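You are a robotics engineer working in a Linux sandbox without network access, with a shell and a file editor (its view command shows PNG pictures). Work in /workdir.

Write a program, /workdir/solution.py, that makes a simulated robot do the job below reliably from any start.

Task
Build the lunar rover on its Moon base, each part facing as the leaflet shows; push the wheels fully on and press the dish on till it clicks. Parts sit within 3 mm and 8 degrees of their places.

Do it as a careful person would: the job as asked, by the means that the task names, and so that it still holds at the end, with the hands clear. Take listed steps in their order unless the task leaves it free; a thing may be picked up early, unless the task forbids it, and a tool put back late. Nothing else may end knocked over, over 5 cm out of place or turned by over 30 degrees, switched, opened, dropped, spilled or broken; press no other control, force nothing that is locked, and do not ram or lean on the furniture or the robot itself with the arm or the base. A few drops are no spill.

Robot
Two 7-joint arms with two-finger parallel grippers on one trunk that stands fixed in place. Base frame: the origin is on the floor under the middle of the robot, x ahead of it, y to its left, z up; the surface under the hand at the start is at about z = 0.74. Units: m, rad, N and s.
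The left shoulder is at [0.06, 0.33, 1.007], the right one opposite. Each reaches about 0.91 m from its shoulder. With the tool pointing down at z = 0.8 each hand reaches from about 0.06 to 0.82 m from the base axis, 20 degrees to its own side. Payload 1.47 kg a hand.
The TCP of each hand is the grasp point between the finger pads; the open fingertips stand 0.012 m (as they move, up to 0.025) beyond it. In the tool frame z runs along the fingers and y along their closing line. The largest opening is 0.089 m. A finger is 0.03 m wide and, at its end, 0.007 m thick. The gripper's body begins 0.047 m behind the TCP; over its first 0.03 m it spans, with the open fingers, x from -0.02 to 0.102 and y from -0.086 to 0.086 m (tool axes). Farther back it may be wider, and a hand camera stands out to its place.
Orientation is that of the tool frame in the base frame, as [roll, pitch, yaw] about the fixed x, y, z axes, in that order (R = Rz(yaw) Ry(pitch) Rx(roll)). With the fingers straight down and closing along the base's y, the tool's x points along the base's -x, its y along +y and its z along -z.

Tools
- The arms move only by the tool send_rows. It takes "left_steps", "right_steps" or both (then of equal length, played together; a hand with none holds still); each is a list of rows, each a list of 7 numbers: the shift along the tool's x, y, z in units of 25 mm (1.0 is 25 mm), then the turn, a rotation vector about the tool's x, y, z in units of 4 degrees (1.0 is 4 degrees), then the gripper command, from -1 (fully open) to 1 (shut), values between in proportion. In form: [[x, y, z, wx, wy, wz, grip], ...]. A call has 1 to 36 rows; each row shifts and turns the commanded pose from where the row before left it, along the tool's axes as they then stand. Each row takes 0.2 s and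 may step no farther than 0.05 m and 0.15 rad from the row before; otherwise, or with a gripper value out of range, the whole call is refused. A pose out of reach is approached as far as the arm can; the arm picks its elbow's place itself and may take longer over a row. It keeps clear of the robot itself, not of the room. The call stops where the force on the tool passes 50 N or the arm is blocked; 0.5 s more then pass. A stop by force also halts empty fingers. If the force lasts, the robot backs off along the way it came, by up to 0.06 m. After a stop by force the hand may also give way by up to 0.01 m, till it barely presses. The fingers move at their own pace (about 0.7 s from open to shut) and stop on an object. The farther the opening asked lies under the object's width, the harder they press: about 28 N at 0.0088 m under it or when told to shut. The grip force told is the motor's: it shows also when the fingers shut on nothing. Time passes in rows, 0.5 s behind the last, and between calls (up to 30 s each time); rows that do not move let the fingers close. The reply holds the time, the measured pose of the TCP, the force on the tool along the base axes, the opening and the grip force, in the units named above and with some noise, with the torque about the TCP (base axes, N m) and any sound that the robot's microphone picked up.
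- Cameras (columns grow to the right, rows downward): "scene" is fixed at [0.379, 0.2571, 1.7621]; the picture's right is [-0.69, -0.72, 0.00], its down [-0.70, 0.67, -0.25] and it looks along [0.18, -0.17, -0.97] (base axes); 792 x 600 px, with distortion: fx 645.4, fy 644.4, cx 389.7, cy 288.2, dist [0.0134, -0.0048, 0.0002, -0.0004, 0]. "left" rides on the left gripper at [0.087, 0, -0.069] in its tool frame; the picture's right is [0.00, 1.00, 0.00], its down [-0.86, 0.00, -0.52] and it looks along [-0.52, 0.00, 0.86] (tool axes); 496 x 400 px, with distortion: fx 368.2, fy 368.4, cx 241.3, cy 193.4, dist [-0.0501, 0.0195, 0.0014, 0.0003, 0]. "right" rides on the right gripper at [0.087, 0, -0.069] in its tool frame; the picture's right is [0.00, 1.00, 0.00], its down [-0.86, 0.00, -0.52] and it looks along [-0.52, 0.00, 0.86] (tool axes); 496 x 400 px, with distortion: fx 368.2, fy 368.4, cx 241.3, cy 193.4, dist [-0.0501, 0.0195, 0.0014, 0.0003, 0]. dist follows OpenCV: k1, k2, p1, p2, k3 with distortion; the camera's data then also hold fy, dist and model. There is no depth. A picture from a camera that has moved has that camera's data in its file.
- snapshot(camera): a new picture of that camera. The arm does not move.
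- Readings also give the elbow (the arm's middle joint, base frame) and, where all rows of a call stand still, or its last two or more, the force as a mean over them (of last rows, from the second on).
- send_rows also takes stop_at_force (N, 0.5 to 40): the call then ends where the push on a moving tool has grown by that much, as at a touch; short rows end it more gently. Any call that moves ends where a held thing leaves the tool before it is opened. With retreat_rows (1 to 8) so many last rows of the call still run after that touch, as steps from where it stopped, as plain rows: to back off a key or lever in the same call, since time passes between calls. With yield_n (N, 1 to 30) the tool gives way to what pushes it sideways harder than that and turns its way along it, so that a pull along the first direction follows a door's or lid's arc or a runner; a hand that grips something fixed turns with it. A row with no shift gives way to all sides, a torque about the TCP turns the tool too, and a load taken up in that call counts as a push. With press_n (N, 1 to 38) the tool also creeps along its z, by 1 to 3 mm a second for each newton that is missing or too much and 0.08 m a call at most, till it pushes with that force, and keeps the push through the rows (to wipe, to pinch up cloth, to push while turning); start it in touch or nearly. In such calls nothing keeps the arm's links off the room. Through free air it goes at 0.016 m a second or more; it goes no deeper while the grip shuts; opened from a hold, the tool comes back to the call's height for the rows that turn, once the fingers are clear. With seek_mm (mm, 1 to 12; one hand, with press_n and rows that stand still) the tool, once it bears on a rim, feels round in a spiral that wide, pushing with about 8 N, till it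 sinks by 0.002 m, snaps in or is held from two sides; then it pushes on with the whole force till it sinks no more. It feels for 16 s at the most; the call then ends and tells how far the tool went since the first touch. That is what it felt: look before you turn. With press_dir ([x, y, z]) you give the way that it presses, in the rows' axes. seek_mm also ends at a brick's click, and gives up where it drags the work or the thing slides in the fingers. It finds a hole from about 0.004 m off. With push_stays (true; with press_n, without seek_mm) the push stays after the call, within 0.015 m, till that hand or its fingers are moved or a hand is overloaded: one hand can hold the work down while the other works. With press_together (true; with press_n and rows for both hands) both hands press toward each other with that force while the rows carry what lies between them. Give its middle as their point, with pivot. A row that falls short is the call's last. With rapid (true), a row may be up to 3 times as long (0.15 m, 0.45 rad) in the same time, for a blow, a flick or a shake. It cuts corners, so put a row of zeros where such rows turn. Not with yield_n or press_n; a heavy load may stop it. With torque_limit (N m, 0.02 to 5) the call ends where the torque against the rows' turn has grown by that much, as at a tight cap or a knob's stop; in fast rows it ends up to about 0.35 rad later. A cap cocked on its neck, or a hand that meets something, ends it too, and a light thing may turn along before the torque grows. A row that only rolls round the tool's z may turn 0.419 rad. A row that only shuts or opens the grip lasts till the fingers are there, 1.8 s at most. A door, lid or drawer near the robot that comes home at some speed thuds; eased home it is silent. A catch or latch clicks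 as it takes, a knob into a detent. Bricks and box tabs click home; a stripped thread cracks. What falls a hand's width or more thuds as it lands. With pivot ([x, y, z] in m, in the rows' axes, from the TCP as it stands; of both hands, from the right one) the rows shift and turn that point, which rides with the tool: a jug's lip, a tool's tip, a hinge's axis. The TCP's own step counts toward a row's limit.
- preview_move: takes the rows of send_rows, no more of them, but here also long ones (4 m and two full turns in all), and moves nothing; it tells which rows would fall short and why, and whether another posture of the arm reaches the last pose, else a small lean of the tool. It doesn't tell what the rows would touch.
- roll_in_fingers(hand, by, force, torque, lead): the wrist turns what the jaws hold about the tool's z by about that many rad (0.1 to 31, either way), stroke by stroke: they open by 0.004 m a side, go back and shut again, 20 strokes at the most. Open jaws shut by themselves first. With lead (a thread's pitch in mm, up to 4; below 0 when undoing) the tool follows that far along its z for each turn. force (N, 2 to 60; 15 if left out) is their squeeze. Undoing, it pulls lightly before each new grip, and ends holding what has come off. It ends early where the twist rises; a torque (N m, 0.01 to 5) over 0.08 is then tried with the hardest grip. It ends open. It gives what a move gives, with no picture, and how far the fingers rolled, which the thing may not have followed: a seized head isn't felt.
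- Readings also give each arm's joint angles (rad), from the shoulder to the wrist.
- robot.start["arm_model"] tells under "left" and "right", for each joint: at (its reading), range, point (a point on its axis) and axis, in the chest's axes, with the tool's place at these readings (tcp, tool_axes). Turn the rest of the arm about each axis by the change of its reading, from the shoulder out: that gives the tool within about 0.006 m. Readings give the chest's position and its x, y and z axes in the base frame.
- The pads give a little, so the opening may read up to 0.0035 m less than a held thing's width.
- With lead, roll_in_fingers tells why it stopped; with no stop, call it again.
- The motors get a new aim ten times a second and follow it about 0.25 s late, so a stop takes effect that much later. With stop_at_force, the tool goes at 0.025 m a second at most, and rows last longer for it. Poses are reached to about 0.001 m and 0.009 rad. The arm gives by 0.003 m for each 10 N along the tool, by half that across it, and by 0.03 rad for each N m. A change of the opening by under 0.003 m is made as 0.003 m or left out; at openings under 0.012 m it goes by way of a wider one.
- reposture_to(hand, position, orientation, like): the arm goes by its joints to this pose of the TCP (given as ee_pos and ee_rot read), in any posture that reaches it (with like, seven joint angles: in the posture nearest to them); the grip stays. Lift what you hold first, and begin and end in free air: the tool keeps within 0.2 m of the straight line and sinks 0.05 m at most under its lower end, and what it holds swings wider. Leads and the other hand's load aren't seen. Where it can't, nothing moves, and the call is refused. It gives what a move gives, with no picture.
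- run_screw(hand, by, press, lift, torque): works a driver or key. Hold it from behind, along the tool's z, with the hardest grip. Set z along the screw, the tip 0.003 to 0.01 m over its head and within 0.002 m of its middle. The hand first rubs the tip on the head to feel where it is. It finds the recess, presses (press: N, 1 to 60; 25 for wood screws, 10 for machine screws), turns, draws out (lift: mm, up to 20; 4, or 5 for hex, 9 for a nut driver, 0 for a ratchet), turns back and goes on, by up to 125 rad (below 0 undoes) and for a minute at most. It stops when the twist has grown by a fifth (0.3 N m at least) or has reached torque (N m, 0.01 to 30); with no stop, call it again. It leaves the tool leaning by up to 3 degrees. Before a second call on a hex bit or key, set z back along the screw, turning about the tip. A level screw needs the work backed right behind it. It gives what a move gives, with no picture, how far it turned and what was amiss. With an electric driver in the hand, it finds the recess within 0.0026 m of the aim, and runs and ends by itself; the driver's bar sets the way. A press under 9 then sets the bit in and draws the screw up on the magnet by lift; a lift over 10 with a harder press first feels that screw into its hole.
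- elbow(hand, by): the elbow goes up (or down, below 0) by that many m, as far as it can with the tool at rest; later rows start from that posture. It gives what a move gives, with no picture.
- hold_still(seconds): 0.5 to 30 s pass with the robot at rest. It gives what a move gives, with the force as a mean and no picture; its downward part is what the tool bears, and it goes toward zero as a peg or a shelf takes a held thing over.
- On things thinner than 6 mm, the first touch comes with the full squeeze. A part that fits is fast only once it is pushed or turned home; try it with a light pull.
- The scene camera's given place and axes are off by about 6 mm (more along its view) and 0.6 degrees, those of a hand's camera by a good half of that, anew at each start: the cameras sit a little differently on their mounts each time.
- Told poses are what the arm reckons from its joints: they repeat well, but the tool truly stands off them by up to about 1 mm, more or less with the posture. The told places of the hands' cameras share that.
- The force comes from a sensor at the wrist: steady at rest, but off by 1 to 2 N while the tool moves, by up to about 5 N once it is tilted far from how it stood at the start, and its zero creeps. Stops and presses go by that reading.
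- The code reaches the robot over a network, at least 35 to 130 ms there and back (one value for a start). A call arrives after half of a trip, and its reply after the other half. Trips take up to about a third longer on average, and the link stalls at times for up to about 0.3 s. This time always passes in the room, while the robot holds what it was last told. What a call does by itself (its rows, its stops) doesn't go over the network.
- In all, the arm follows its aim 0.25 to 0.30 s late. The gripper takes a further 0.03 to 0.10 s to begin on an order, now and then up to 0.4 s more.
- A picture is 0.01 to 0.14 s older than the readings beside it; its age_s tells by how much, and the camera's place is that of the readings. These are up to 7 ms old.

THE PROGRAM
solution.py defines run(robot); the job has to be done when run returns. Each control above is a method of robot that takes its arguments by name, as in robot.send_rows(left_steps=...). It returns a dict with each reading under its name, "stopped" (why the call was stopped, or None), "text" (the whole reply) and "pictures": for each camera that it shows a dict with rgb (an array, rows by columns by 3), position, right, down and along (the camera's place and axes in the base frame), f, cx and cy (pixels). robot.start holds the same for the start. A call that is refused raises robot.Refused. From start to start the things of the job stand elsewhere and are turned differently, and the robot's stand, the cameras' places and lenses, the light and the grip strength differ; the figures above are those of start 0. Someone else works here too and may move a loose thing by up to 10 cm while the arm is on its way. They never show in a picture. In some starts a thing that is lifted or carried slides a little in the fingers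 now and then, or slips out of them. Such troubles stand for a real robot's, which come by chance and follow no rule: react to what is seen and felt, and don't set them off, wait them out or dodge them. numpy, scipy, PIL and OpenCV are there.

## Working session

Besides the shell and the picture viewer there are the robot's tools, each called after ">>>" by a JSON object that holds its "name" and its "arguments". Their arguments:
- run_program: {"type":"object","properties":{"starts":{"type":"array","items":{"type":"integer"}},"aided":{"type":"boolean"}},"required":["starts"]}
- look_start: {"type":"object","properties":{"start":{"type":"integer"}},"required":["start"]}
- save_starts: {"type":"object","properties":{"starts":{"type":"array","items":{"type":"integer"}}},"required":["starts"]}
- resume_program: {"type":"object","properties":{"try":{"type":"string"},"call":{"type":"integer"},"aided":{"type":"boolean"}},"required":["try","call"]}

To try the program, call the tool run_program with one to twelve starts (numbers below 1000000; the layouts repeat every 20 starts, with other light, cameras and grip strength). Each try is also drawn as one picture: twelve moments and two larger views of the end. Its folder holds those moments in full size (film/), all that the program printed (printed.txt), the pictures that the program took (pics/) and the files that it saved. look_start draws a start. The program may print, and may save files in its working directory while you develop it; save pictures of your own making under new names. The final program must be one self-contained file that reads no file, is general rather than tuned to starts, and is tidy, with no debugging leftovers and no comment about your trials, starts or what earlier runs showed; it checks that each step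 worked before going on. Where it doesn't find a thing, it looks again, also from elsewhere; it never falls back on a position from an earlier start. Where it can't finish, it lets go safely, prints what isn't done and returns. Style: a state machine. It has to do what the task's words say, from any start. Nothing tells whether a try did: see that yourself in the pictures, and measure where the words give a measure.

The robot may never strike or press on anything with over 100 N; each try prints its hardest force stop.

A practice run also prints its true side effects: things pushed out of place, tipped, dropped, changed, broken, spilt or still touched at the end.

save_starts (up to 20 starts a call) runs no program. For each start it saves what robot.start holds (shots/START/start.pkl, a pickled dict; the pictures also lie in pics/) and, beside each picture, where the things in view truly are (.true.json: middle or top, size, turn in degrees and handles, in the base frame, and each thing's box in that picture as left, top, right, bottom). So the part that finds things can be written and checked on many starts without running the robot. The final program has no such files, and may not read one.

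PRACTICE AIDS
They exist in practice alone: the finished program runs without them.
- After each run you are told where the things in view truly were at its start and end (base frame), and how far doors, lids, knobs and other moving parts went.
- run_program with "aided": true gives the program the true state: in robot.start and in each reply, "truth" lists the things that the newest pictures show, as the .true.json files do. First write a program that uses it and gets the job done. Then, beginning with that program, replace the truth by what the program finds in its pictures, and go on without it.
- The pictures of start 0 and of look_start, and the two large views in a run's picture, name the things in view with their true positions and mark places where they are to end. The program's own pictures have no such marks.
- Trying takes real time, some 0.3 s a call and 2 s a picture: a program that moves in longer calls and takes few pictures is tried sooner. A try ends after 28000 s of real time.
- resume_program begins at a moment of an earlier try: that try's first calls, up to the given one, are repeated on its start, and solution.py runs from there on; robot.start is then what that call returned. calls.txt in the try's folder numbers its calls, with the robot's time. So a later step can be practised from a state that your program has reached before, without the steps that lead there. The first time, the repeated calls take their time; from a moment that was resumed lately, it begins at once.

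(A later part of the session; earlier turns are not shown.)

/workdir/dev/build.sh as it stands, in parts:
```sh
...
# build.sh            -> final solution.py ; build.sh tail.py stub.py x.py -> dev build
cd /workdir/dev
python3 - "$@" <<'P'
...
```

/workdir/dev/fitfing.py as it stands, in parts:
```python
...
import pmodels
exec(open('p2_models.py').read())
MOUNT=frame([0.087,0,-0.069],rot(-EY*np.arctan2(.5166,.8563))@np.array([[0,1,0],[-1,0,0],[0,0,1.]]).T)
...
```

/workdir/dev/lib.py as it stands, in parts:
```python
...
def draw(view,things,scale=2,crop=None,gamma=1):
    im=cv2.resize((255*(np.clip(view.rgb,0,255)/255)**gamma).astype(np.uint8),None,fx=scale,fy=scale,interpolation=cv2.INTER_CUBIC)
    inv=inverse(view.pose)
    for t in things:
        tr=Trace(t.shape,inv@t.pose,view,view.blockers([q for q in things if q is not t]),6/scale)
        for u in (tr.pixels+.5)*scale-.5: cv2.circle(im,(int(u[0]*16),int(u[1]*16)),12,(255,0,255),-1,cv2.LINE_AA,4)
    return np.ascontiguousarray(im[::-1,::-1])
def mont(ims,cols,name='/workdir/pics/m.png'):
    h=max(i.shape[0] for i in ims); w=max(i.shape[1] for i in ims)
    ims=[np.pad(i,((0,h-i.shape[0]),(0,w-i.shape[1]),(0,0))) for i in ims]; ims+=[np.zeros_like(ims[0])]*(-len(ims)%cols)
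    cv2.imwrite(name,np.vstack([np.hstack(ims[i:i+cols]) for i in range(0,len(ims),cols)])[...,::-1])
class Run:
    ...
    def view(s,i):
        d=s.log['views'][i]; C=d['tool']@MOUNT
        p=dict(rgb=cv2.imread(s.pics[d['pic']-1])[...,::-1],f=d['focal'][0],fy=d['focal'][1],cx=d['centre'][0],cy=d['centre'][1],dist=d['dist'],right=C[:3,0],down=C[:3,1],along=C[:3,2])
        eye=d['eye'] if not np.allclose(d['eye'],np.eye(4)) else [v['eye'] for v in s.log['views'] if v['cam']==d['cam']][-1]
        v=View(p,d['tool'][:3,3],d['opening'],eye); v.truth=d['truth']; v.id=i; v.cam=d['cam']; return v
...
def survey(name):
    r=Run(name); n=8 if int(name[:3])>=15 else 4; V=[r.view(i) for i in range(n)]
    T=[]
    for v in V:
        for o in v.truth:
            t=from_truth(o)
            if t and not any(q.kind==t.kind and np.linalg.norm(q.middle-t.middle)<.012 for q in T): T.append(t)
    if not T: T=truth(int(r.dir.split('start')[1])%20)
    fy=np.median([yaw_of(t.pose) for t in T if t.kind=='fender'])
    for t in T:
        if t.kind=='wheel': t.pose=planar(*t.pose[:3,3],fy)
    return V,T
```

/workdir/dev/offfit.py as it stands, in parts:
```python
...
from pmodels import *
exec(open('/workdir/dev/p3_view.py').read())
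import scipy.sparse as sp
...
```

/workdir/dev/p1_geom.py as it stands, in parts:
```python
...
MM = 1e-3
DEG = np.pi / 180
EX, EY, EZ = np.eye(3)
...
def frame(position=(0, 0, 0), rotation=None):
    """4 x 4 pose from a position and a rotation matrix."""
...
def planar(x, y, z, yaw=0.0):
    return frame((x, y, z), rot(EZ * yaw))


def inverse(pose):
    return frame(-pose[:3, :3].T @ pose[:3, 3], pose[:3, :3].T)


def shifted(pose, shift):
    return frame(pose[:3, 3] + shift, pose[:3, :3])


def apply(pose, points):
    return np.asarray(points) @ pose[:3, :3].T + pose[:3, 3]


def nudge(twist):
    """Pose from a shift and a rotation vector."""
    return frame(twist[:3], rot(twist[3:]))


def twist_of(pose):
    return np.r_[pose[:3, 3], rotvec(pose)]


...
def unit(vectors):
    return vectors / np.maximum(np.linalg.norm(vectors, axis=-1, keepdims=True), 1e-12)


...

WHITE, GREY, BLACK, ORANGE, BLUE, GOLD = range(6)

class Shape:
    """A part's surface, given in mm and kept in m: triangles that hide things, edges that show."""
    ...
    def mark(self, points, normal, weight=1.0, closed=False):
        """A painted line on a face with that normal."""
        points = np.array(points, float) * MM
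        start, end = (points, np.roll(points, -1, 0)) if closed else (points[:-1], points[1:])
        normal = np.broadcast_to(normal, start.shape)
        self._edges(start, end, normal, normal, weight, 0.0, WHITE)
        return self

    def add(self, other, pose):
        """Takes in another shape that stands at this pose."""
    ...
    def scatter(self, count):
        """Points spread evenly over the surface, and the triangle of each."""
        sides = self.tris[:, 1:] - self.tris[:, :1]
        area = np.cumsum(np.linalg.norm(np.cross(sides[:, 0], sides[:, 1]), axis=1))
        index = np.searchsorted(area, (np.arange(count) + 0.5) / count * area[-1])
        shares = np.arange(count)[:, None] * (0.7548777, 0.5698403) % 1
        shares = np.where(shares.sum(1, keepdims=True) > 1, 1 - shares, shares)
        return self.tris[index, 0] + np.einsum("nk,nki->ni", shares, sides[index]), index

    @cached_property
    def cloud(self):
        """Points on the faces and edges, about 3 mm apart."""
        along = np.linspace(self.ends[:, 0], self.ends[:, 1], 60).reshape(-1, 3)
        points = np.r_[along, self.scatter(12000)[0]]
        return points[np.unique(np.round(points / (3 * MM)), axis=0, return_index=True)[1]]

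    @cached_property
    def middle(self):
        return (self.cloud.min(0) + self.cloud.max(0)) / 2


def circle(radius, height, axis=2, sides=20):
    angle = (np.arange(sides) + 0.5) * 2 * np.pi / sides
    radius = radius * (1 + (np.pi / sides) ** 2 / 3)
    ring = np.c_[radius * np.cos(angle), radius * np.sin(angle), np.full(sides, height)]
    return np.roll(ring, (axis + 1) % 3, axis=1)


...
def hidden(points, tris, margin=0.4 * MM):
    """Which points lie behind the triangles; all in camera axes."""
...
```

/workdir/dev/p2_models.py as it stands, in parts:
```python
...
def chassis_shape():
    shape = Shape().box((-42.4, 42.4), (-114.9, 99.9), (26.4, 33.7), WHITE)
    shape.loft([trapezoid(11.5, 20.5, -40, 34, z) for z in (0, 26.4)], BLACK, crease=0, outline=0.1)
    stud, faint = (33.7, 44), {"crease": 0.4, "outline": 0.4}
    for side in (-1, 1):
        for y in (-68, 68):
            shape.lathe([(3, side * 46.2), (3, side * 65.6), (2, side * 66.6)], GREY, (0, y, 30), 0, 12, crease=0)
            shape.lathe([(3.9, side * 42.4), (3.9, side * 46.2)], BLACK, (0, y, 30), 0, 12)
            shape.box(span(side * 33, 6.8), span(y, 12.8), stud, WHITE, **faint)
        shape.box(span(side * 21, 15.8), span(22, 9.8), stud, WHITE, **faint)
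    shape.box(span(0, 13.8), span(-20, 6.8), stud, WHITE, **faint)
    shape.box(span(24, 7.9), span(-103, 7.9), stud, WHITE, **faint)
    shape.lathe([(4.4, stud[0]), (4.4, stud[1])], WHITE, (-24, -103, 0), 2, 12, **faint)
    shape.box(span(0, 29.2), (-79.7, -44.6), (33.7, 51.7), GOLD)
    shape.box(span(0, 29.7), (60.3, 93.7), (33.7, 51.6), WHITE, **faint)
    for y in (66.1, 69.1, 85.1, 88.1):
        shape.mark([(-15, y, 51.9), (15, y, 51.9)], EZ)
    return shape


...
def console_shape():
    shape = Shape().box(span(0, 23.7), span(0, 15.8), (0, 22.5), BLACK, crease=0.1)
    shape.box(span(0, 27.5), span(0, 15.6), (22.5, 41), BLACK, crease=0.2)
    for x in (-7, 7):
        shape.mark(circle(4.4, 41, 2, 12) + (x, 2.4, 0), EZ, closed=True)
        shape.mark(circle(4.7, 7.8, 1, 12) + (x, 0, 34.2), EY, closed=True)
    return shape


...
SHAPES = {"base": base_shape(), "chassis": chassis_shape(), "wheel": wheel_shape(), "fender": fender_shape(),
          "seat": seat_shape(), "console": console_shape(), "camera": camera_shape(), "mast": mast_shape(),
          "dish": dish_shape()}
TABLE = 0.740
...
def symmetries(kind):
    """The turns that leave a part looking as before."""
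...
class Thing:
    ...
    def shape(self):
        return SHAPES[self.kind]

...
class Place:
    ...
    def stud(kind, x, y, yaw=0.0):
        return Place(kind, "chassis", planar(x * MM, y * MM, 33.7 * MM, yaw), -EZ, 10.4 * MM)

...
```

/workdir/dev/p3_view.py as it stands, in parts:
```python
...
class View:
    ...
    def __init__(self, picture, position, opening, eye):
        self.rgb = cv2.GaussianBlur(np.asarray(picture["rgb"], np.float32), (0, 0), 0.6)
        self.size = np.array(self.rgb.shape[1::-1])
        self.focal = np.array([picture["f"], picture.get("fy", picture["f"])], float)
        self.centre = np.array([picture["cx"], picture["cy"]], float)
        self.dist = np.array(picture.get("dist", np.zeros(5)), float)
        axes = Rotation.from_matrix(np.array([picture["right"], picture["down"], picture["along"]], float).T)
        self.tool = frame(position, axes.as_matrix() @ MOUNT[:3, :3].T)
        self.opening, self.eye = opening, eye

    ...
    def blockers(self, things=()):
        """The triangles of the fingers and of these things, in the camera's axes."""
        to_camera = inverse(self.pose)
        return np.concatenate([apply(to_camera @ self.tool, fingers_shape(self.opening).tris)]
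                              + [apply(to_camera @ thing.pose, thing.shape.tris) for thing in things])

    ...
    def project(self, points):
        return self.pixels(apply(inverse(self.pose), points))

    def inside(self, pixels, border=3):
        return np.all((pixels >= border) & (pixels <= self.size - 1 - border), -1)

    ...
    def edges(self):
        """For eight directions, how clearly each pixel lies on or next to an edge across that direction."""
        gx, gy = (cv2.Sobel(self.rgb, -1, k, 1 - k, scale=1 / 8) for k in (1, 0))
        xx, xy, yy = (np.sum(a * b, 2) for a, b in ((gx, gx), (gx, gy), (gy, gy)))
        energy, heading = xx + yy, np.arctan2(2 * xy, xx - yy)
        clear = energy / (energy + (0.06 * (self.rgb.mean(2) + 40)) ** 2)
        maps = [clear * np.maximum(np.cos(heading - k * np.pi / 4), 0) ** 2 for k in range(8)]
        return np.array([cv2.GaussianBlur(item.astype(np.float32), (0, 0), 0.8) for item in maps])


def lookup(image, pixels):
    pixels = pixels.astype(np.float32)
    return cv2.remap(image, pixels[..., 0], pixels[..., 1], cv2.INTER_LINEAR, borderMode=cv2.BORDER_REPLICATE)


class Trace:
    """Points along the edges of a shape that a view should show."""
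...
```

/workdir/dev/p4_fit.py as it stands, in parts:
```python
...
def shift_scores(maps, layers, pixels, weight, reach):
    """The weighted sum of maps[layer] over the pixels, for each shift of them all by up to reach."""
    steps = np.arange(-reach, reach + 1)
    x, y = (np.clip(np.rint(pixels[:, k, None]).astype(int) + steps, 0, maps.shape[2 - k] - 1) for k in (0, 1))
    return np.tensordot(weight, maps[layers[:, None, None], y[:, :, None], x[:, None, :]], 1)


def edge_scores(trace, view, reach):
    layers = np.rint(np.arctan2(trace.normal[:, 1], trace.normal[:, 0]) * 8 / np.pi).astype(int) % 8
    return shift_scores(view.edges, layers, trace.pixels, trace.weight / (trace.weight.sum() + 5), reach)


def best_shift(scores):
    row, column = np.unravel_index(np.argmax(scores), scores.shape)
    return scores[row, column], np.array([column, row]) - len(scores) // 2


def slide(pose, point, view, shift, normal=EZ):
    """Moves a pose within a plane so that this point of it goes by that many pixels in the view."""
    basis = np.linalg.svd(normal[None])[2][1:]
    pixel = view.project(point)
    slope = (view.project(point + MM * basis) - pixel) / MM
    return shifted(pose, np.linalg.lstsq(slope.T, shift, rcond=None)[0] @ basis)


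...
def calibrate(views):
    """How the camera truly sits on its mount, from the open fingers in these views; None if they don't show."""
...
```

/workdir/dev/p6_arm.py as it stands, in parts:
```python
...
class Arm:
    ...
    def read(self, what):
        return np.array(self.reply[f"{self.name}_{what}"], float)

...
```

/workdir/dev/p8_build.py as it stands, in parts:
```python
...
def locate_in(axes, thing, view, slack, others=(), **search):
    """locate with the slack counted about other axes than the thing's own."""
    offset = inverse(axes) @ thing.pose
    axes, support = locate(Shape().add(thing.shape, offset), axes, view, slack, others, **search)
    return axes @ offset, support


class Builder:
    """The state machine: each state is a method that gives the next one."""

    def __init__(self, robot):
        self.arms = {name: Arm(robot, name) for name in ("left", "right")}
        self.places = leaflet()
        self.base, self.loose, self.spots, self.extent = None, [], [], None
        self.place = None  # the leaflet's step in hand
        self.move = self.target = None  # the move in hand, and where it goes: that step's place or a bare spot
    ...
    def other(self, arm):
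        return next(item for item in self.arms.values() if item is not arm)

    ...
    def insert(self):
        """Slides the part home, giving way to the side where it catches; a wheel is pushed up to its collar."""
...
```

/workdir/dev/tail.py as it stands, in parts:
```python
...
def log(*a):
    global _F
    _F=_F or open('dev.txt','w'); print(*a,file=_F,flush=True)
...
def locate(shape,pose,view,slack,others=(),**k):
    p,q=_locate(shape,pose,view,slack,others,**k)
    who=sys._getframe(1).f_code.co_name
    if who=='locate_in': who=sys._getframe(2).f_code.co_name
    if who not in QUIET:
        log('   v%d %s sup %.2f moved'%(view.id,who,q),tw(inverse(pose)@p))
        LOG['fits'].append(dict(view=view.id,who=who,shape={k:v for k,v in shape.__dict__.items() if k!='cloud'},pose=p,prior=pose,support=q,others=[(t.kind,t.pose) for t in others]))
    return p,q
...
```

View /workdir/pics/m.png

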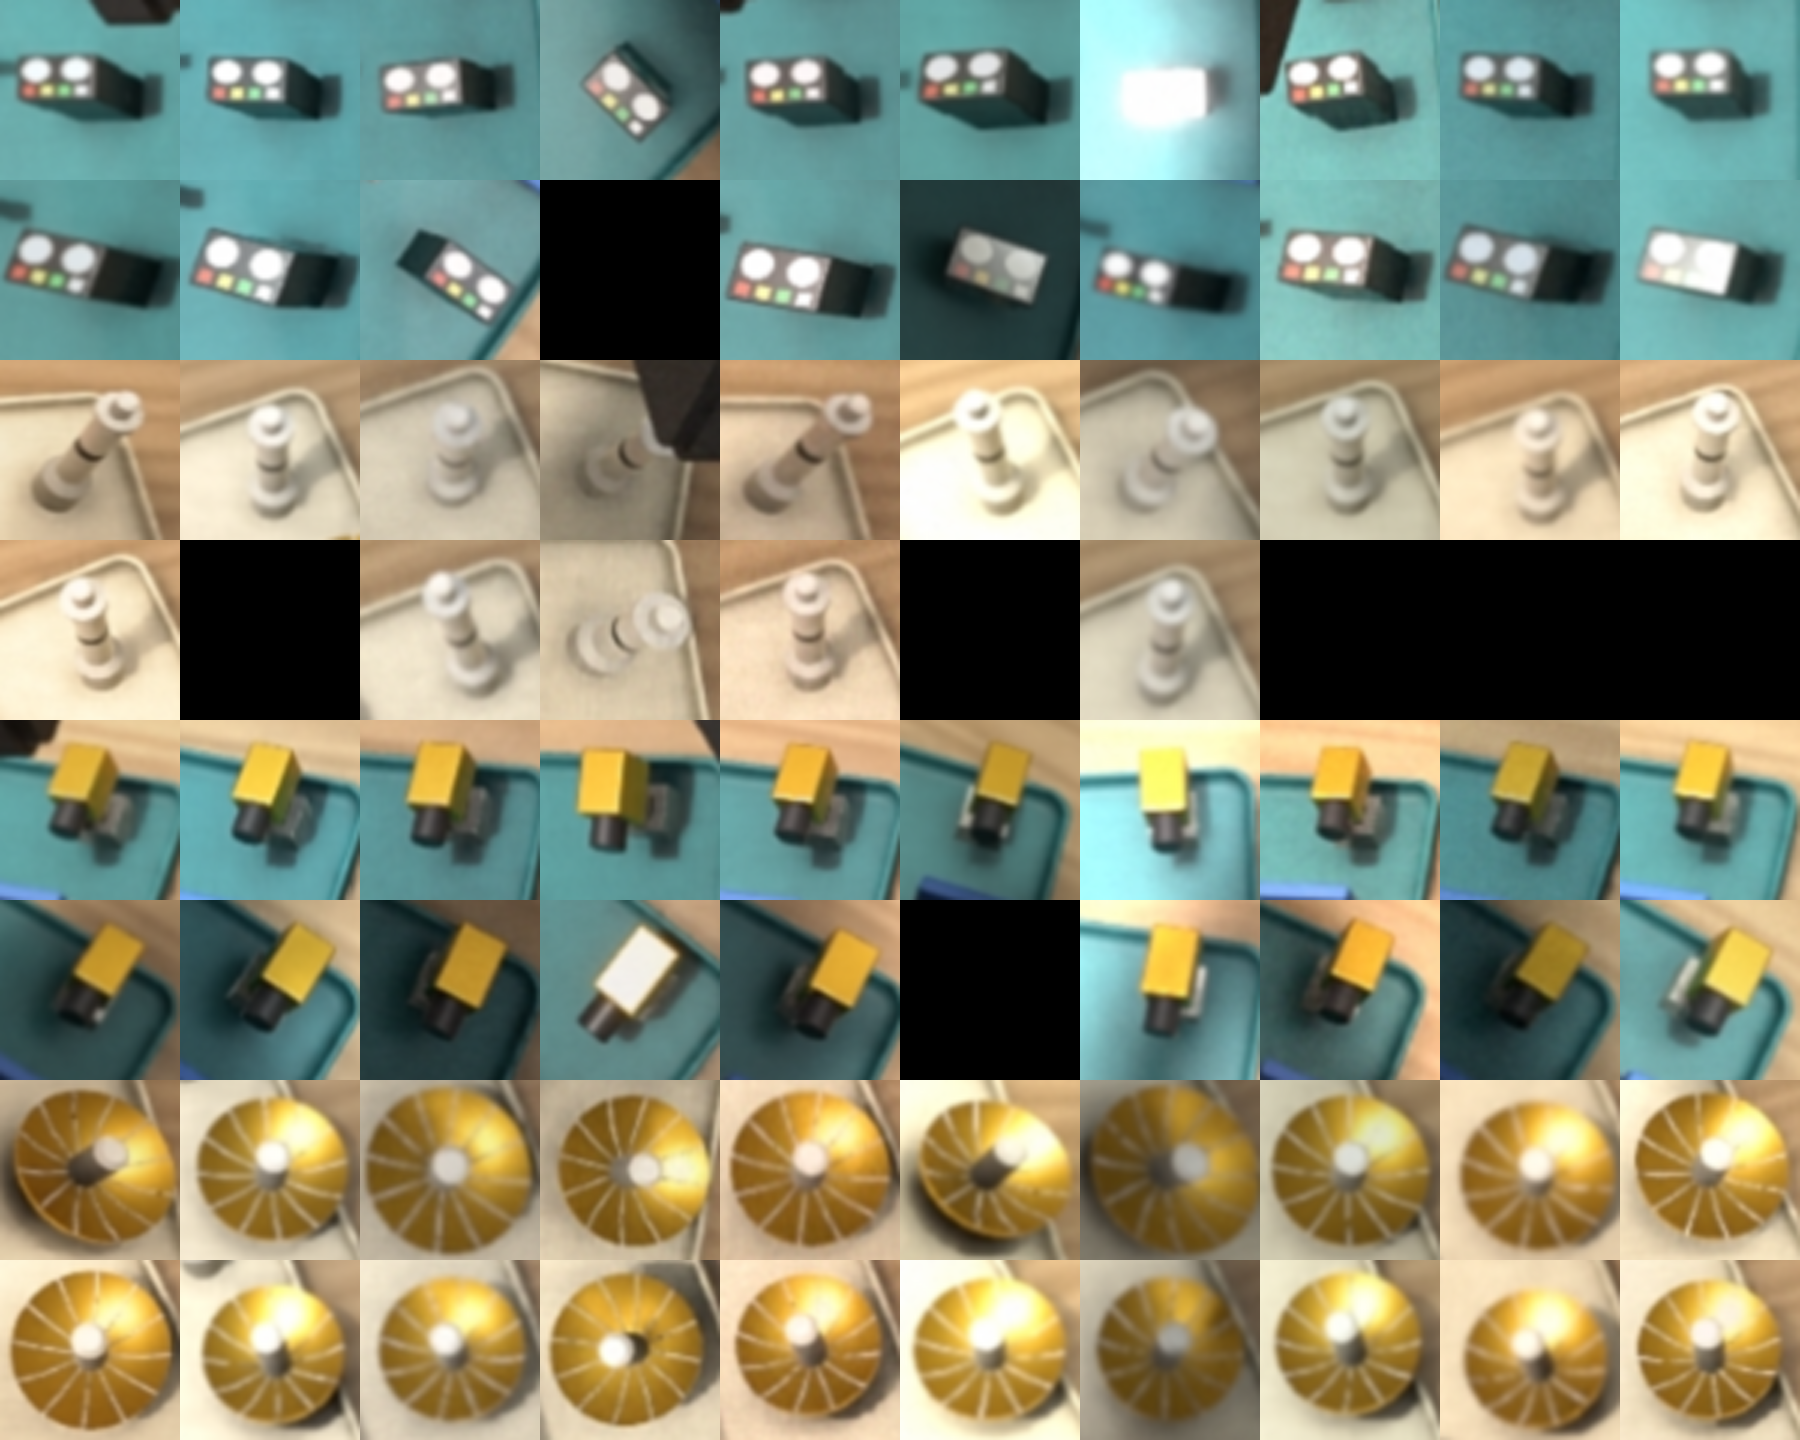

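```bash
cd /workdir/dev; python3 - <<'E'
s=open('p3_view.py').read()
s=s.replace('''        return np.array([cv2.GaussianBlur(item.astype(np.float32), (0, 0), 0.8) for item in maps])
''','''        return np.array([blur(item, 0.8) for item in maps])

    @cached_property
    def busy(self):
        """How much each pixel is surrounded by edges that cross each other."""
        maps = np.array([blur(item, 5) for item in self.edges])
        return np.sqrt(maps[:4] * maps[4:]).max(0)

    @cached_property
    def tint(self):
        """Red and blue against green, as logarithms."""
        return np.log((self.rgb[..., ::2] + 8) / (self.rgb[..., 1:2] + 8))

    @cached_property
    def paints(self):
        """For each paint, how much each pixel looks like it."""
        red, blue, light = self.tint[..., 0], self.tint[..., 1], self.rgb.max(2)
        around = cv2.morphologyEx(blur(light, 3), cv2.MORPH_CLOSE, np.ones((51, 51), np.uint8))
        dark, plain = ramp(light / (around + 1), 0.75, 0.5), ramp(np.hypot(red - 0.04, blue + 0.06), 0.26, 0.12)
        orange, gold = ramp(red, 0.34, 0.46), ramp(blue, -0.48, -0.68) * ramp(red, 0.46, 0.36)
        return np.array([plain * (1 - dark), plain, dark * (1 - orange) * (1 - gold), orange,
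                         ramp(blue, 0.12, 0.25), gold], np.float32)

    @cached_property
    def free(self):
        """Which pixels the fingers leave free."""
        columns, rows = np.meshgrid(*(np.arange(2, size, 4) for size in self.size))
        rays = np.c_[(np.c_[columns.ravel(), rows.ravel()] - self.centre) / self.focal, np.ones(rows.size)]
        mask = ~hidden(rays, self.blockers()).reshape(rows.shape)
        return cv2.resize(cv2.erode(mask.astype(np.float32), np.ones((3, 3))), self.rgb.shape[1::-1])

    def shows(self, points):
        """How free the view of these points is."""
        pixels = self.project(points)
        return lookup(self.free, pixels) * self.inside(pixels)


def blur(image, sigma):
    return cv2.GaussianBlur(np.asarray(image, np.float32), (0, 0), sigma)


def ramp(values, nothing, full):
    return np.clip((values - nothing) / (full - nothing), 0, 1)
''')
s=s.replace("self.rgb = cv2.GaussianBlur(np.asarray(picture[\"rgb\"], np.float32), (0, 0), 0.6)","self.rgb = blur(picture[\"rgb\"], 0.6)")
s+='''

class Skin:
    """Points on the faces of a shape that a view should show, with their paints."""

    def __init__(self, shape, local, view, blockers):
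        points, normals, paints = shape.specks
        seen = apply(local, points)
        facing, pixels = -np.sum(normals @ local[:3, :3].T * unit(seen), 1), view.pixels(seen)
        keep = (facing > 0.1) & view.inside(pixels)
        keep[keep] = ~hidden(seen[keep], np.r_[apply(local, shape.tris), blockers])
        self.pixels, self.paints = pixels[keep], paints[keep]
        share = np.bincount(self.paints, facing[keep], 6)[self.paints]
        self.weight = facing[keep] / np.sqrt(share)
        self.weight /= self.weight.sum() + 1e-9

    def scores(self, view, reach):
        return shift_scores(view.paints, self.paints, self.pixels, self.weight, reach)
'''
open('p3_view.py','w').write(s)
s=open('p1_geom.py').read()
s=s.replace('''    @cached_property
    def middle(self):''','''    @cached_property
    def specks(self):
        """A few points on the faces, with their normals and paints."""
        points, index = self.scatter(500)
        sides = self.tris[index, 1:] - self.tris[index, :1]
        return points, unit(np.cross(sides[:, 0], sides[:, 1])), self.tri_paint[index]

    @cached_property
    def middle(self):''')
open('p1_geom.py','w').write(s)
E
cat > /tmp/a.py <<'E'
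import sys; sys.path.insert(0,'/workdir/dev')
from lib import *
ims=[]
for s,i in ((102,6),(106,0),(108,3),(105,7)):
    V,T=survey('015_start%d'%s); v=V[i]; P=v.paints
    col=np.array([(255,255,255),(0,0,0),(0,200,0),(255,100,0),(0,60,255),(255,220,0)],np.float32)
    t=v.tint
    ims+=[draw(v,[],1),(np.einsum('khw,kc->hwc',P,col)*(.3+.7*v.free[...,None])).clip(0,255).astype(np.uint8)[::-1,::-1],np.repeat((v.busy*900).clip(0,255).astype(np.uint8)[::-1,::-1,None],3,2),
          np.repeat(((t[...,0]-t[...,1])*300).clip(0,255).astype(np.uint8)[::-1,::-1,None],3,2)]
mont(ims,4)
for s in range(100,110):
    V,T=survey('015_start%d'%s); out=[]
    for vs in (V[:4],V[4:]):
        w=np.concatenate([(v.tint[...,0]-v.tint[...,1])[(v.rgb.max(2)>70)&(v.rgb.max(2)<250)] for v in vs]); h,e=np.histogram(w,np.arange(0,1,.05)); out.append(' '.join('%2d'%(100*x/len(w)) for x in h[1:17]))
    print(s,' | '.join(out))
E
python3 /tmp/a.py
```

```text
100  5 16 12  6  1  2  6 12 13  4  0  0  0  0  0  0 |  0  3 10  8 16  5  1  2  7 14 16  5  0  0  0  0
101 16  4  0  0  3 12 20  5  0  0  0  0  0  0  0  0 | 11 12 16  3  1  2  9 21 11  1  0  0  0  0  0  0
102 10 12 10  2  0  0  3 16 19  3  0  0  0  0  0  0 | 10  7 15  3  0  2  9 20 15  2  0  0  0  0  0  0
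103  3 21  6  4  1  0  2 10 22 10  1  0  0  0  0  0 |  0  5  2 12  1  0  2  8 24 24  6  0  0  0  0  0
104  4 12 14  6  1  0  1  9 18  9  1  0  0  0  0  0 |  0  2 10  8 18  5  1  1  7 14 17  5  0  0  0  0
105  7 14 16  2  0  2  8 15 10  2  0  0  0  0  0  0 |  3  7 15 15  4  1  2  8 14 17  4  0  0  0  0  0
106 14  9  8  2  1  1  1  7 15  1  0  0  0  0  0  0 |  9  6 10  1  1  5 18 22  7  0  0  0  0  0  0  0
107  1  5 15  8 11  3  1  1  3 10  9  2  0  0  0  0 | 10 12 17  2  0  2  9 15 14  3  0  0  0  0  0  0
108 13  8  2  0  1  7 14 12  3  0  0  0  0  0  0  0 |  0  3 10  8 18  4  1  2  7 16 17  4  0  0  0  0
109 10 15  5  1  0  1  9 17  8  1  0  0  0  0  0  0 |  3 12  9 16  5  1  2  8 14 15  4  0  0  0  0  0
```

View /workdir/pics/m.png

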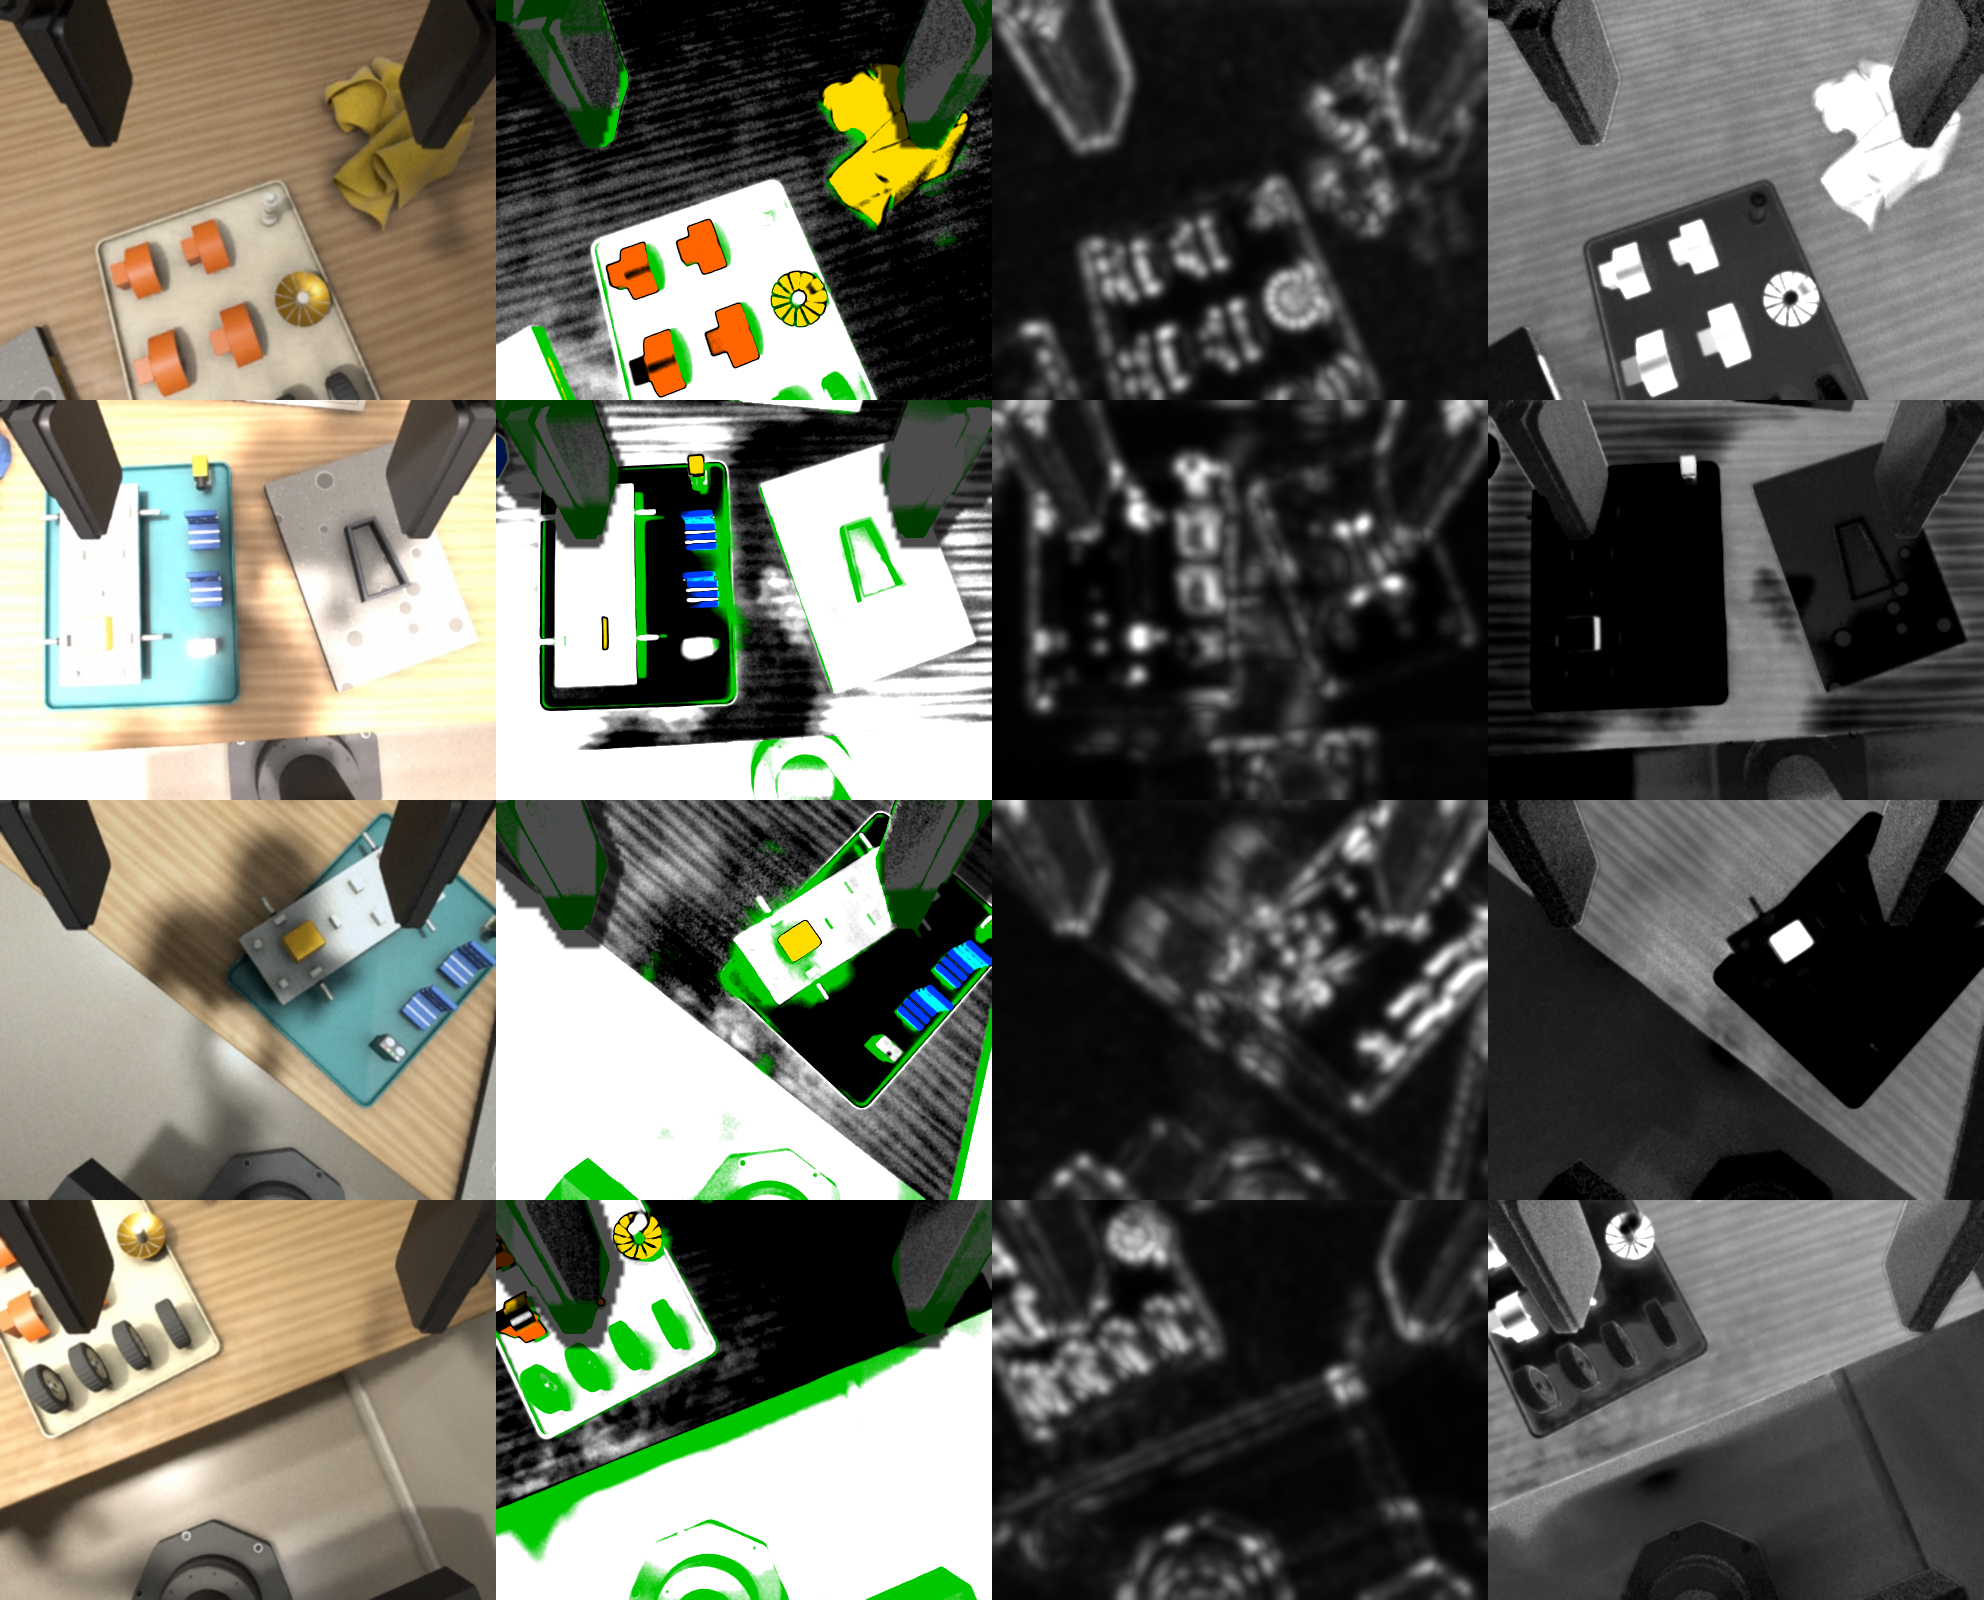

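```bash
cd /workdir/dev; python3 - <<'E'
s=open('lib.py').read()
s=s.replace("V=[r.view(i) for i in range(n)]\n","""V=[r.view(i) for i in range(n)]
    for vs in (V[:n//2],V[n//2:]):
        eye=calibrate(vs)
        if eye is None: print('NO CALIBRATION',name); continue
        for v in vs: v.eye=eye
""")
open('lib.py','w').write(s)
s=open('p1_geom.py').read()
s=s.replace("WHITE, GREY, BLACK, ORANGE, BLUE, GOLD = range(6)","WHITE, GREY, BLACK, ORANGE, BLUE, GOLD = range(6)")
open('p1_geom.py','w').write(s)
s=open('p2_models.py').read()
s=s.replace("(26.4, 33.7), WHITE)","(26.4, 33.7), GREY)").replace("stud, WHITE,","stud, GREY,").replace("(4.4, stud[1])], WHITE","(4.4, stud[1])], GREY").replace("(33.7, 51.6), WHITE","(33.7, 51.6), GREY")
s=s.replace('''    for x in (-7, 7):
        shape.mark(circle(4.4, 41, 2, 12) + (x, 2.4, 0), EZ, closed=True)
        shape.mark(circle(4.7, 7.8, 1, 12) + (x, 0, 34.2), EY, closed=True)
''','''    for x in (-7, 7):
        shape.spot(circle(4.4, 41, 2, 12) + (x, 2.4, 0), EZ, BRIGHT)
        shape.spot(circle(4.7, 7.8, 1, 12) + (x, 0, 34.2), EY, BRIGHT)
''') if 0 else s
open('p2_models.py','w').write(s)
s=open('p3_view.py').read()
s=s.replace('''        around = cv2.morphologyEx(blur(light, 3), cv2.MORPH_CLOSE, np.ones((51, 51), np.uint8))
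        dark, plain = ramp(light / (around + 1), 0.75, 0.5), ramp(np.hypot(red - 0.04, blue + 0.06), 0.26, 0.12)
        orange, gold = ramp(red, 0.34, 0.46), ramp(blue, -0.48, -0.68) * ramp(red, 0.46, 0.36)
        return np.array([plain * (1 - dark), plain, dark * (1 - orange) * (1 - gold), orange,
                         ramp(blue, 0.12, 0.25), gold], np.float32)
''','''        colour = blur(np.hypot(red + 0.03, blue - 0.03), 1)
        dark, plain = ramp(light / (filled(light, 51) + 1), 0.75, 0.5), ramp(colour, 0.34, 0.22)
        white = ramp(filled(colour, 25) - colour, 0.01, 0.05) * plain * (1 - dark)
        orange, gold = ramp(red, 0.32, 0.44), ramp(blue, -0.48, -0.68) * ramp(red, 0.46, 0.36)
        return np.array([white, plain, dark * (1 - orange) * (1 - gold), orange, ramp(blue, 0.1, 0.22), gold],
                        np.float32)
''')
s=s.replace('''def ramp(''','''def filled(image, size):
    """An image with its hollows up to that many pixels across filled in."""
    return cv2.morphologyEx(blur(image, 2), cv2.MORPH_CLOSE, np.ones((size, size), np.uint8))


def ramp(''')
open('p3_view.py','w').write(s)
E
cat > p5_find.py <<'E'
# ---------------------------------------------------------------- finding the parts

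# What gives each kind away: a paint, and its height and spread (mm).
CLUES = {"base": (GREY, 15, 45), "chassis": (GREY, 34, 28), "fender": (ORANGE, 22, 10), "wheel": (BLACK, 35, 9),
         "seat": (BLUE, 22, 10), "dish": (GOLD, 16, 11), "camera": (GOLD, 32, 6), "console": (BLACK, 28, 7),
         "mast": (WHITE, 35, 7)}
CELL = 3 * MM
GRID = np.stack(np.meshgrid(np.arange(0.22, 0.92, CELL), np.arange(-0.6, 0.7, CELL), 0, indexing="ij"), -1)[:, :, 0]
STANDING = (4, 4, 0.5, 0.2, 0.2, 5)  # slack of a thing that stands on a known floor: mm and degrees
SURE, LIKELY = 0.45, 0.2


def locate_in(axes, thing, view, slack, others=(), **search):
    """locate with the slack counted about other axes than the thing's own."""
    offset = inverse(axes) @ thing.pose
    axes, support = locate(Shape().add(thing.shape, offset), axes, view, slack, others, **search)
    return axes @ offset, support


def likeness(thing, view, others, reach):
    """Fits a thing where it lies; gives its pose, how well edges and paints agree, and how much of it shows."""
    pose, support = locate_in(frame(thing.middle), thing, view, STANDING, others, reach=reach)
    local = inverse(view.pose) @ pose
    skin = Skin(thing.shape, local, view, view.blockers(others))
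    return pose, support * (0.3 + 0.7 * skin.scores(view, 0).item()), skin.shown


def guesses(kind, poses, view, others, reach, count):
    """Tries these poses, each shifted to its best, and gives those that suit the view most."""
    shape, to_camera, blockers, trials = SHAPES[kind], inverse(view.pose), view.blockers(others), []
    for pose in poses:
        trace = Trace(shape, to_camera @ pose, view, blockers, 2 + reach / 6)
        if len(trace.points) >= 8:
            paints = Skin(shape, to_camera @ pose, view, blockers).scores(view, reach)
            score, shift = best_shift(edge_scores(trace, view, reach) * (0.3 + 0.7 * paints))
            trials.append((score, pose, shift))
    return [Thing(kind, slide(pose, apply(pose, shape.middle), view, shift))
            for _, pose, shift in sorted(trials, key=lambda trial: -trial[0])[:count]]


def lying(kind, spot, ways):
    """The poses of a part that lies round a spot on its floor in one of these ways."""
    poses = []
    for rest in ways:
        turned = symmetries(kind)[:, :3, :3] @ rest[2, :3] @ rest[2, :3]
        period = 360 // np.sum(turned > 0.999)
        centred = shifted(rest, -apply(rest, SHAPES[kind].middle) * (1, 1, 0))
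        step = 4 if kind in ("base", "chassis") else 15
        poses += [planar(*spot, yaw * DEG) @ centred for yaw in range(0, period, step)]
    return poses


class Overview:
    """What several views of the table show together."""

    def __init__(self, views):
        self.views = views

    def gather(self, images, height):
        """The mean of an image of each view over the table, at that height."""
        points = GRID + EZ * (TABLE + height)
        shares = [view.shows(points) for view in self.views]
        return sum(share * lookup(image, view.project(points))
                   for view, image, share in zip(self.views, images, shares)) / (sum(shares) + 0.1)

    def seeds(self, kind):
        """Where a part of this kind may be, the likeliest first."""
        paint, height, spread = CLUES[kind]
        sigma = spread * MM / CELL
        painted = self.gather([view.paints[paint] for view in self.views], height * MM)
        busy = self.gather([view.busy for view in self.views], height * MM)
        strength = (np.maximum(blur(painted, sigma) - 0.8 * blur(painted, 2.5 * sigma), 0) + 0.02) * blur(busy, sigma)
        peaks = strength == cv2.dilate(strength, np.ones((2 * int(sigma) + 1,) * 2, np.uint8))
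        return GRID[peaks][np.argsort(-strength[peaks])]

    def facing(self, point, radius):
        """The views that show what lies round a point, the best first."""
        ring = point + np.r_[circle(radius, 0, 2, 8), np.zeros((1, 3))]
        shown = [view.shows(ring[None]).mean() - 0.1 * np.linalg.norm(view.project(point) / view.size - 0.5)
                 for view in self.views]
        return [self.views[k] for k in np.argsort(shown)[::-1] if shown[k] > 0.45]

    def weigh(self, thing, others):
        """Fits a thing in every view that shows it, sets it to their mean and gives its score."""
        size = np.ptp(thing.shape.cloud, axis=0).max()
        fits = [likeness(thing, view, others, 4) for view in self.facing(thing.middle, size / 3)]
        if not fits:
            return 0.0
        poses, scores, shown = map(np.array, zip(*fits))
        weights = shown * (scores + 0.1)
        middle = frame(thing.middle)
        twists = [twist_of(inverse(middle) @ pose @ inverse(thing.pose) @ middle) for pose in poses]
        thing.pose = middle @ nudge(np.average(twists, 0, weights + 1e-9)) @ inverse(middle) @ thing.pose
        return weights @ scores / (weights.sum() + 0.05)

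    def identify(self, kind, spot, ways, others):
        """The best fit of a part round a spot: its score and the part."""
        reach = 30 if kind in ("base", "chassis") else 12
        trials = [(self.weigh(thing, others), thing) for view in self.facing(spot + EZ * 0.02, reach * 2 * MM)[:2]
                  for thing in guesses(kind, lying(kind, spot, ways), view, others, reach, 2)]
        return max(trials, key=lambda trial: trial[0], default=(0.0, None))
E
cat > t_seed.py <<'E'
from lib import *
for n in sys.argv[1:]:
    V,T=survey(n); O=Overview(V); out=[]; out2=[]; t0=time.time()
    for k in CLUES:
        S=O.seeds(k); r=[]
        for t in T:
            if t.kind==k:
                d=np.linalg.norm(S[:,:2]-t.middle[:2],axis=1); ok=np.flatnonzero(d<(.035 if k in('base','chassis') else .014))
                r.append(str(ok[0]) if len(ok) else '-%d'%(d.min()*1e3))
                out2.append('%s%.2f'%(k[:3] if len(r)==1 else '',O.weigh(Thing(k,t.pose),[])))
        out.append(k[:3]+':'+','.join(r))
    print(n[-3:],' '.join(out),'|',' '.join(out2),'%.1fs'%(time.time()-t0))
E
python3 t_seed.py 015_start10{0..9}
```

```text
Traceback (most recent call last):
  File "/workdir/dev/t_seed.py", line 10, in <module>
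    out2.append('%s%.2f'%(k[:3] if len(r)==1 else '',O.weigh(Thing(k,t.pose),[])))
                                                     ~~~~~~~^^^^^^^^^^^^^^^^^^^^
  File "/workdir/dev/p5_find.py", line 86, in weigh
    fits = [likeness(thing, view, others, 4) for view in self.facing(thing.middle, size / 3)]
            ~~~~~~~~^^^^^^^^^^^^^^^^^^^^^^^^
  File "/workdir/dev/p5_find.py", line 25, in likeness
    return pose, support * (0.3 + 0.7 * skin.scores(view, 0).item()), skin.shown
                                                                      ^^^^^^^^^^
AttributeError: 'Skin' object has no attribute 'shown'
```

```bash
cd /workdir/dev; python3 - <<'E'
s=open('p3_view.py').read()
s=s.replace('''        keep = (facing > 0.1) & view.inside(pixels)
        keep[keep] = ~hidden(seen[keep], np.r_[apply(local, shape.tris), blockers])
        self.pixels, self.paints = pixels[keep], paints[keep]
''','''        keep = facing > 0.1
        keep[keep] = ~hidden(seen[keep], apply(local, shape.tris))
        whole = keep.sum()
        keep[keep] = view.inside(pixels[keep]) & ~hidden(seen[keep], blockers)
        self.pixels, self.paints, self.shown = pixels[keep], paints[keep], keep.sum() / max(whole, 1)
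''')
open('p3_view.py','w').write(s)
s=open('p8_build.py').read()
a=s.index('def locate_in'); b=s.index('class Builder')
s=s[:a]+s[b:]
s=s.replace('STANDING = (4, 4, 0.5, 0.2, 0.2, 5)  # slack of a thing that stands on a known floor: mm and degrees\n','')
open('p8_build.py','w').write(s)
E
python3 t_seed.py 015_start10{0..9}
```

```text
100 bas:4 cha:-62 fen:6,-14,-18,-14 whe:1,6,8,5 sea:0,1 dis:-14 cam:0 con:-14 mas:-15 | bas0.59 cha0.61 fen0.53 0.62 0.58 0.64 whe0.73 0.76 0.71 0.73 sea0.51 0.54 dis0.58 cam0.58 con0.42 mas0.37 2.5s
101 bas:3 cha:-37 fen:-14,3,1,0 whe:3,9,13,11 sea:1,0 dis:0 cam:0 con:-17 mas:-22 | bas0.58 cha0.68 fen0.55 0.68 0.62 0.69 whe0.74 0.75 0.75 0.75 sea0.57 0.57 dis0.54 cam0.53 con0.41 mas0.33 2.5s
102 bas:4 cha:-49 fen:3,2,0,1 whe:6,16,9,13 sea:1,0 dis:-15 cam:0 con:53 mas:96 | bas0.54 cha0.62 fen0.55 0.65 0.61 0.65 whe0.67 0.67 0.68 0.68 sea0.56 0.57 dis0.48 cam0.57 con0.39 mas0.26 2.2s
103 bas:3 cha:-59 fen:1,3,0,2 whe:9,5,4,3 sea:1,0 dis:0 cam:0 con:26 mas:34 | bas0.57 cha0.59 fen0.68 0.65 0.72 0.67 whe0.70 0.73 0.80 0.78 sea0.53 0.52 dis0.63 cam0.53 con0.45 mas0.31 2.2s
104 bas:2 cha:-63 fen:-14,3,0,1 whe:5,10,11,14 sea:1,0 dis:1 cam:0 con:-16 mas:-14 | bas0.59 cha0.65 fen0.62 0.67 0.66 0.70 whe0.73 0.72 0.73 0.75 sea0.58 0.58 dis0.53 cam0.56 con0.44 mas0.33 2.4s
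105 bas:2 cha:-55 fen:8,-18,-18,-18 whe:3,5,6,4 sea:2,0 dis:0 cam:0 con:40 mas:-14 | bas0.61 cha0.61 fen0.40 0.48 0.48 0.42 whe0.68 0.73 0.65 0.72 sea0.55 0.51 dis0.47 cam0.53 con0.46 mas0.30 2.3s
106 bas:3 cha:-69 fen:1,2,0,3 whe:6,-17,22,2 sea:1,0 dis:0 cam:0 con:38 mas:1 | bas0.50 cha0.37 fen0.59 0.58 0.59 0.55 whe0.59 0.65 0.62 0.64 sea0.37 0.50 dis0.45 cam0.52 con0.37 mas0.26 2.3s
107 bas:4 cha:-66 fen:-14,3,0,1 whe:5,13,11,15 sea:1,0 dis:1 cam:0 con:-16 mas:-16 | bas0.61 cha0.67 fen0.56 0.65 0.60 0.67 whe0.74 0.75 0.75 0.74 sea0.57 0.58 dis0.52 cam0.59 con0.44 mas0.33 2.8s
108 bas:3 cha:-52 fen:-17,-14,0,1 whe:13,22,16,24 sea:1,0 dis:1 cam:0 con:-15 mas:-16 | bas0.51 cha0.59 fen0.51 0.62 0.57 0.63 whe0.67 0.66 0.68 0.65 sea0.54 0.52 dis0.45 cam0.49 con0.41 mas0.27 2.9s
109 bas:2 cha:-67 fen:-14,1,2,0 whe:3,6,8,7 sea:1,0 dis:0 cam:0 con:-16 mas:-15 | bas0.64 cha0.66 fen0.60 0.68 0.62 0.65 whe0.75 0.76 0.77 0.78 sea0.50 0.53 dis0.53 cam0.57 con0.38 mas0.33 2.8s
```

```bash
cd /workdir/dev; cat > /tmp/a.py <<'E'
import sys; sys.path.insert(0,'/workdir/dev')
from lib import *
ims=[]
for s in (102,105,108):
    V,T=survey('015_start%d'%s); O=Overview(V)
    for k in ('chassis','wheel','console','mast'):
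        p,h,sp=CLUES[k]; P=O.gather([v.paints[p] for v in V],h*MM); B=O.gather([v.busy for v in V],h*MM)
        im=np.stack([P*255,P*255*.6+B*500,B*1200],-1).clip(0,255).astype(np.uint8).copy()
        for t in T:
            if t.kind==k: cv2.circle(im,(int((t.middle[1]+.6)/CELL),int((t.middle[0]-.22)/CELL)),9,(255,0,0),1)
        ims.append(im[::-1,::-1])
mont(ims,4)
E
python3 /tmp/a.py
```

```text
(no output)
```

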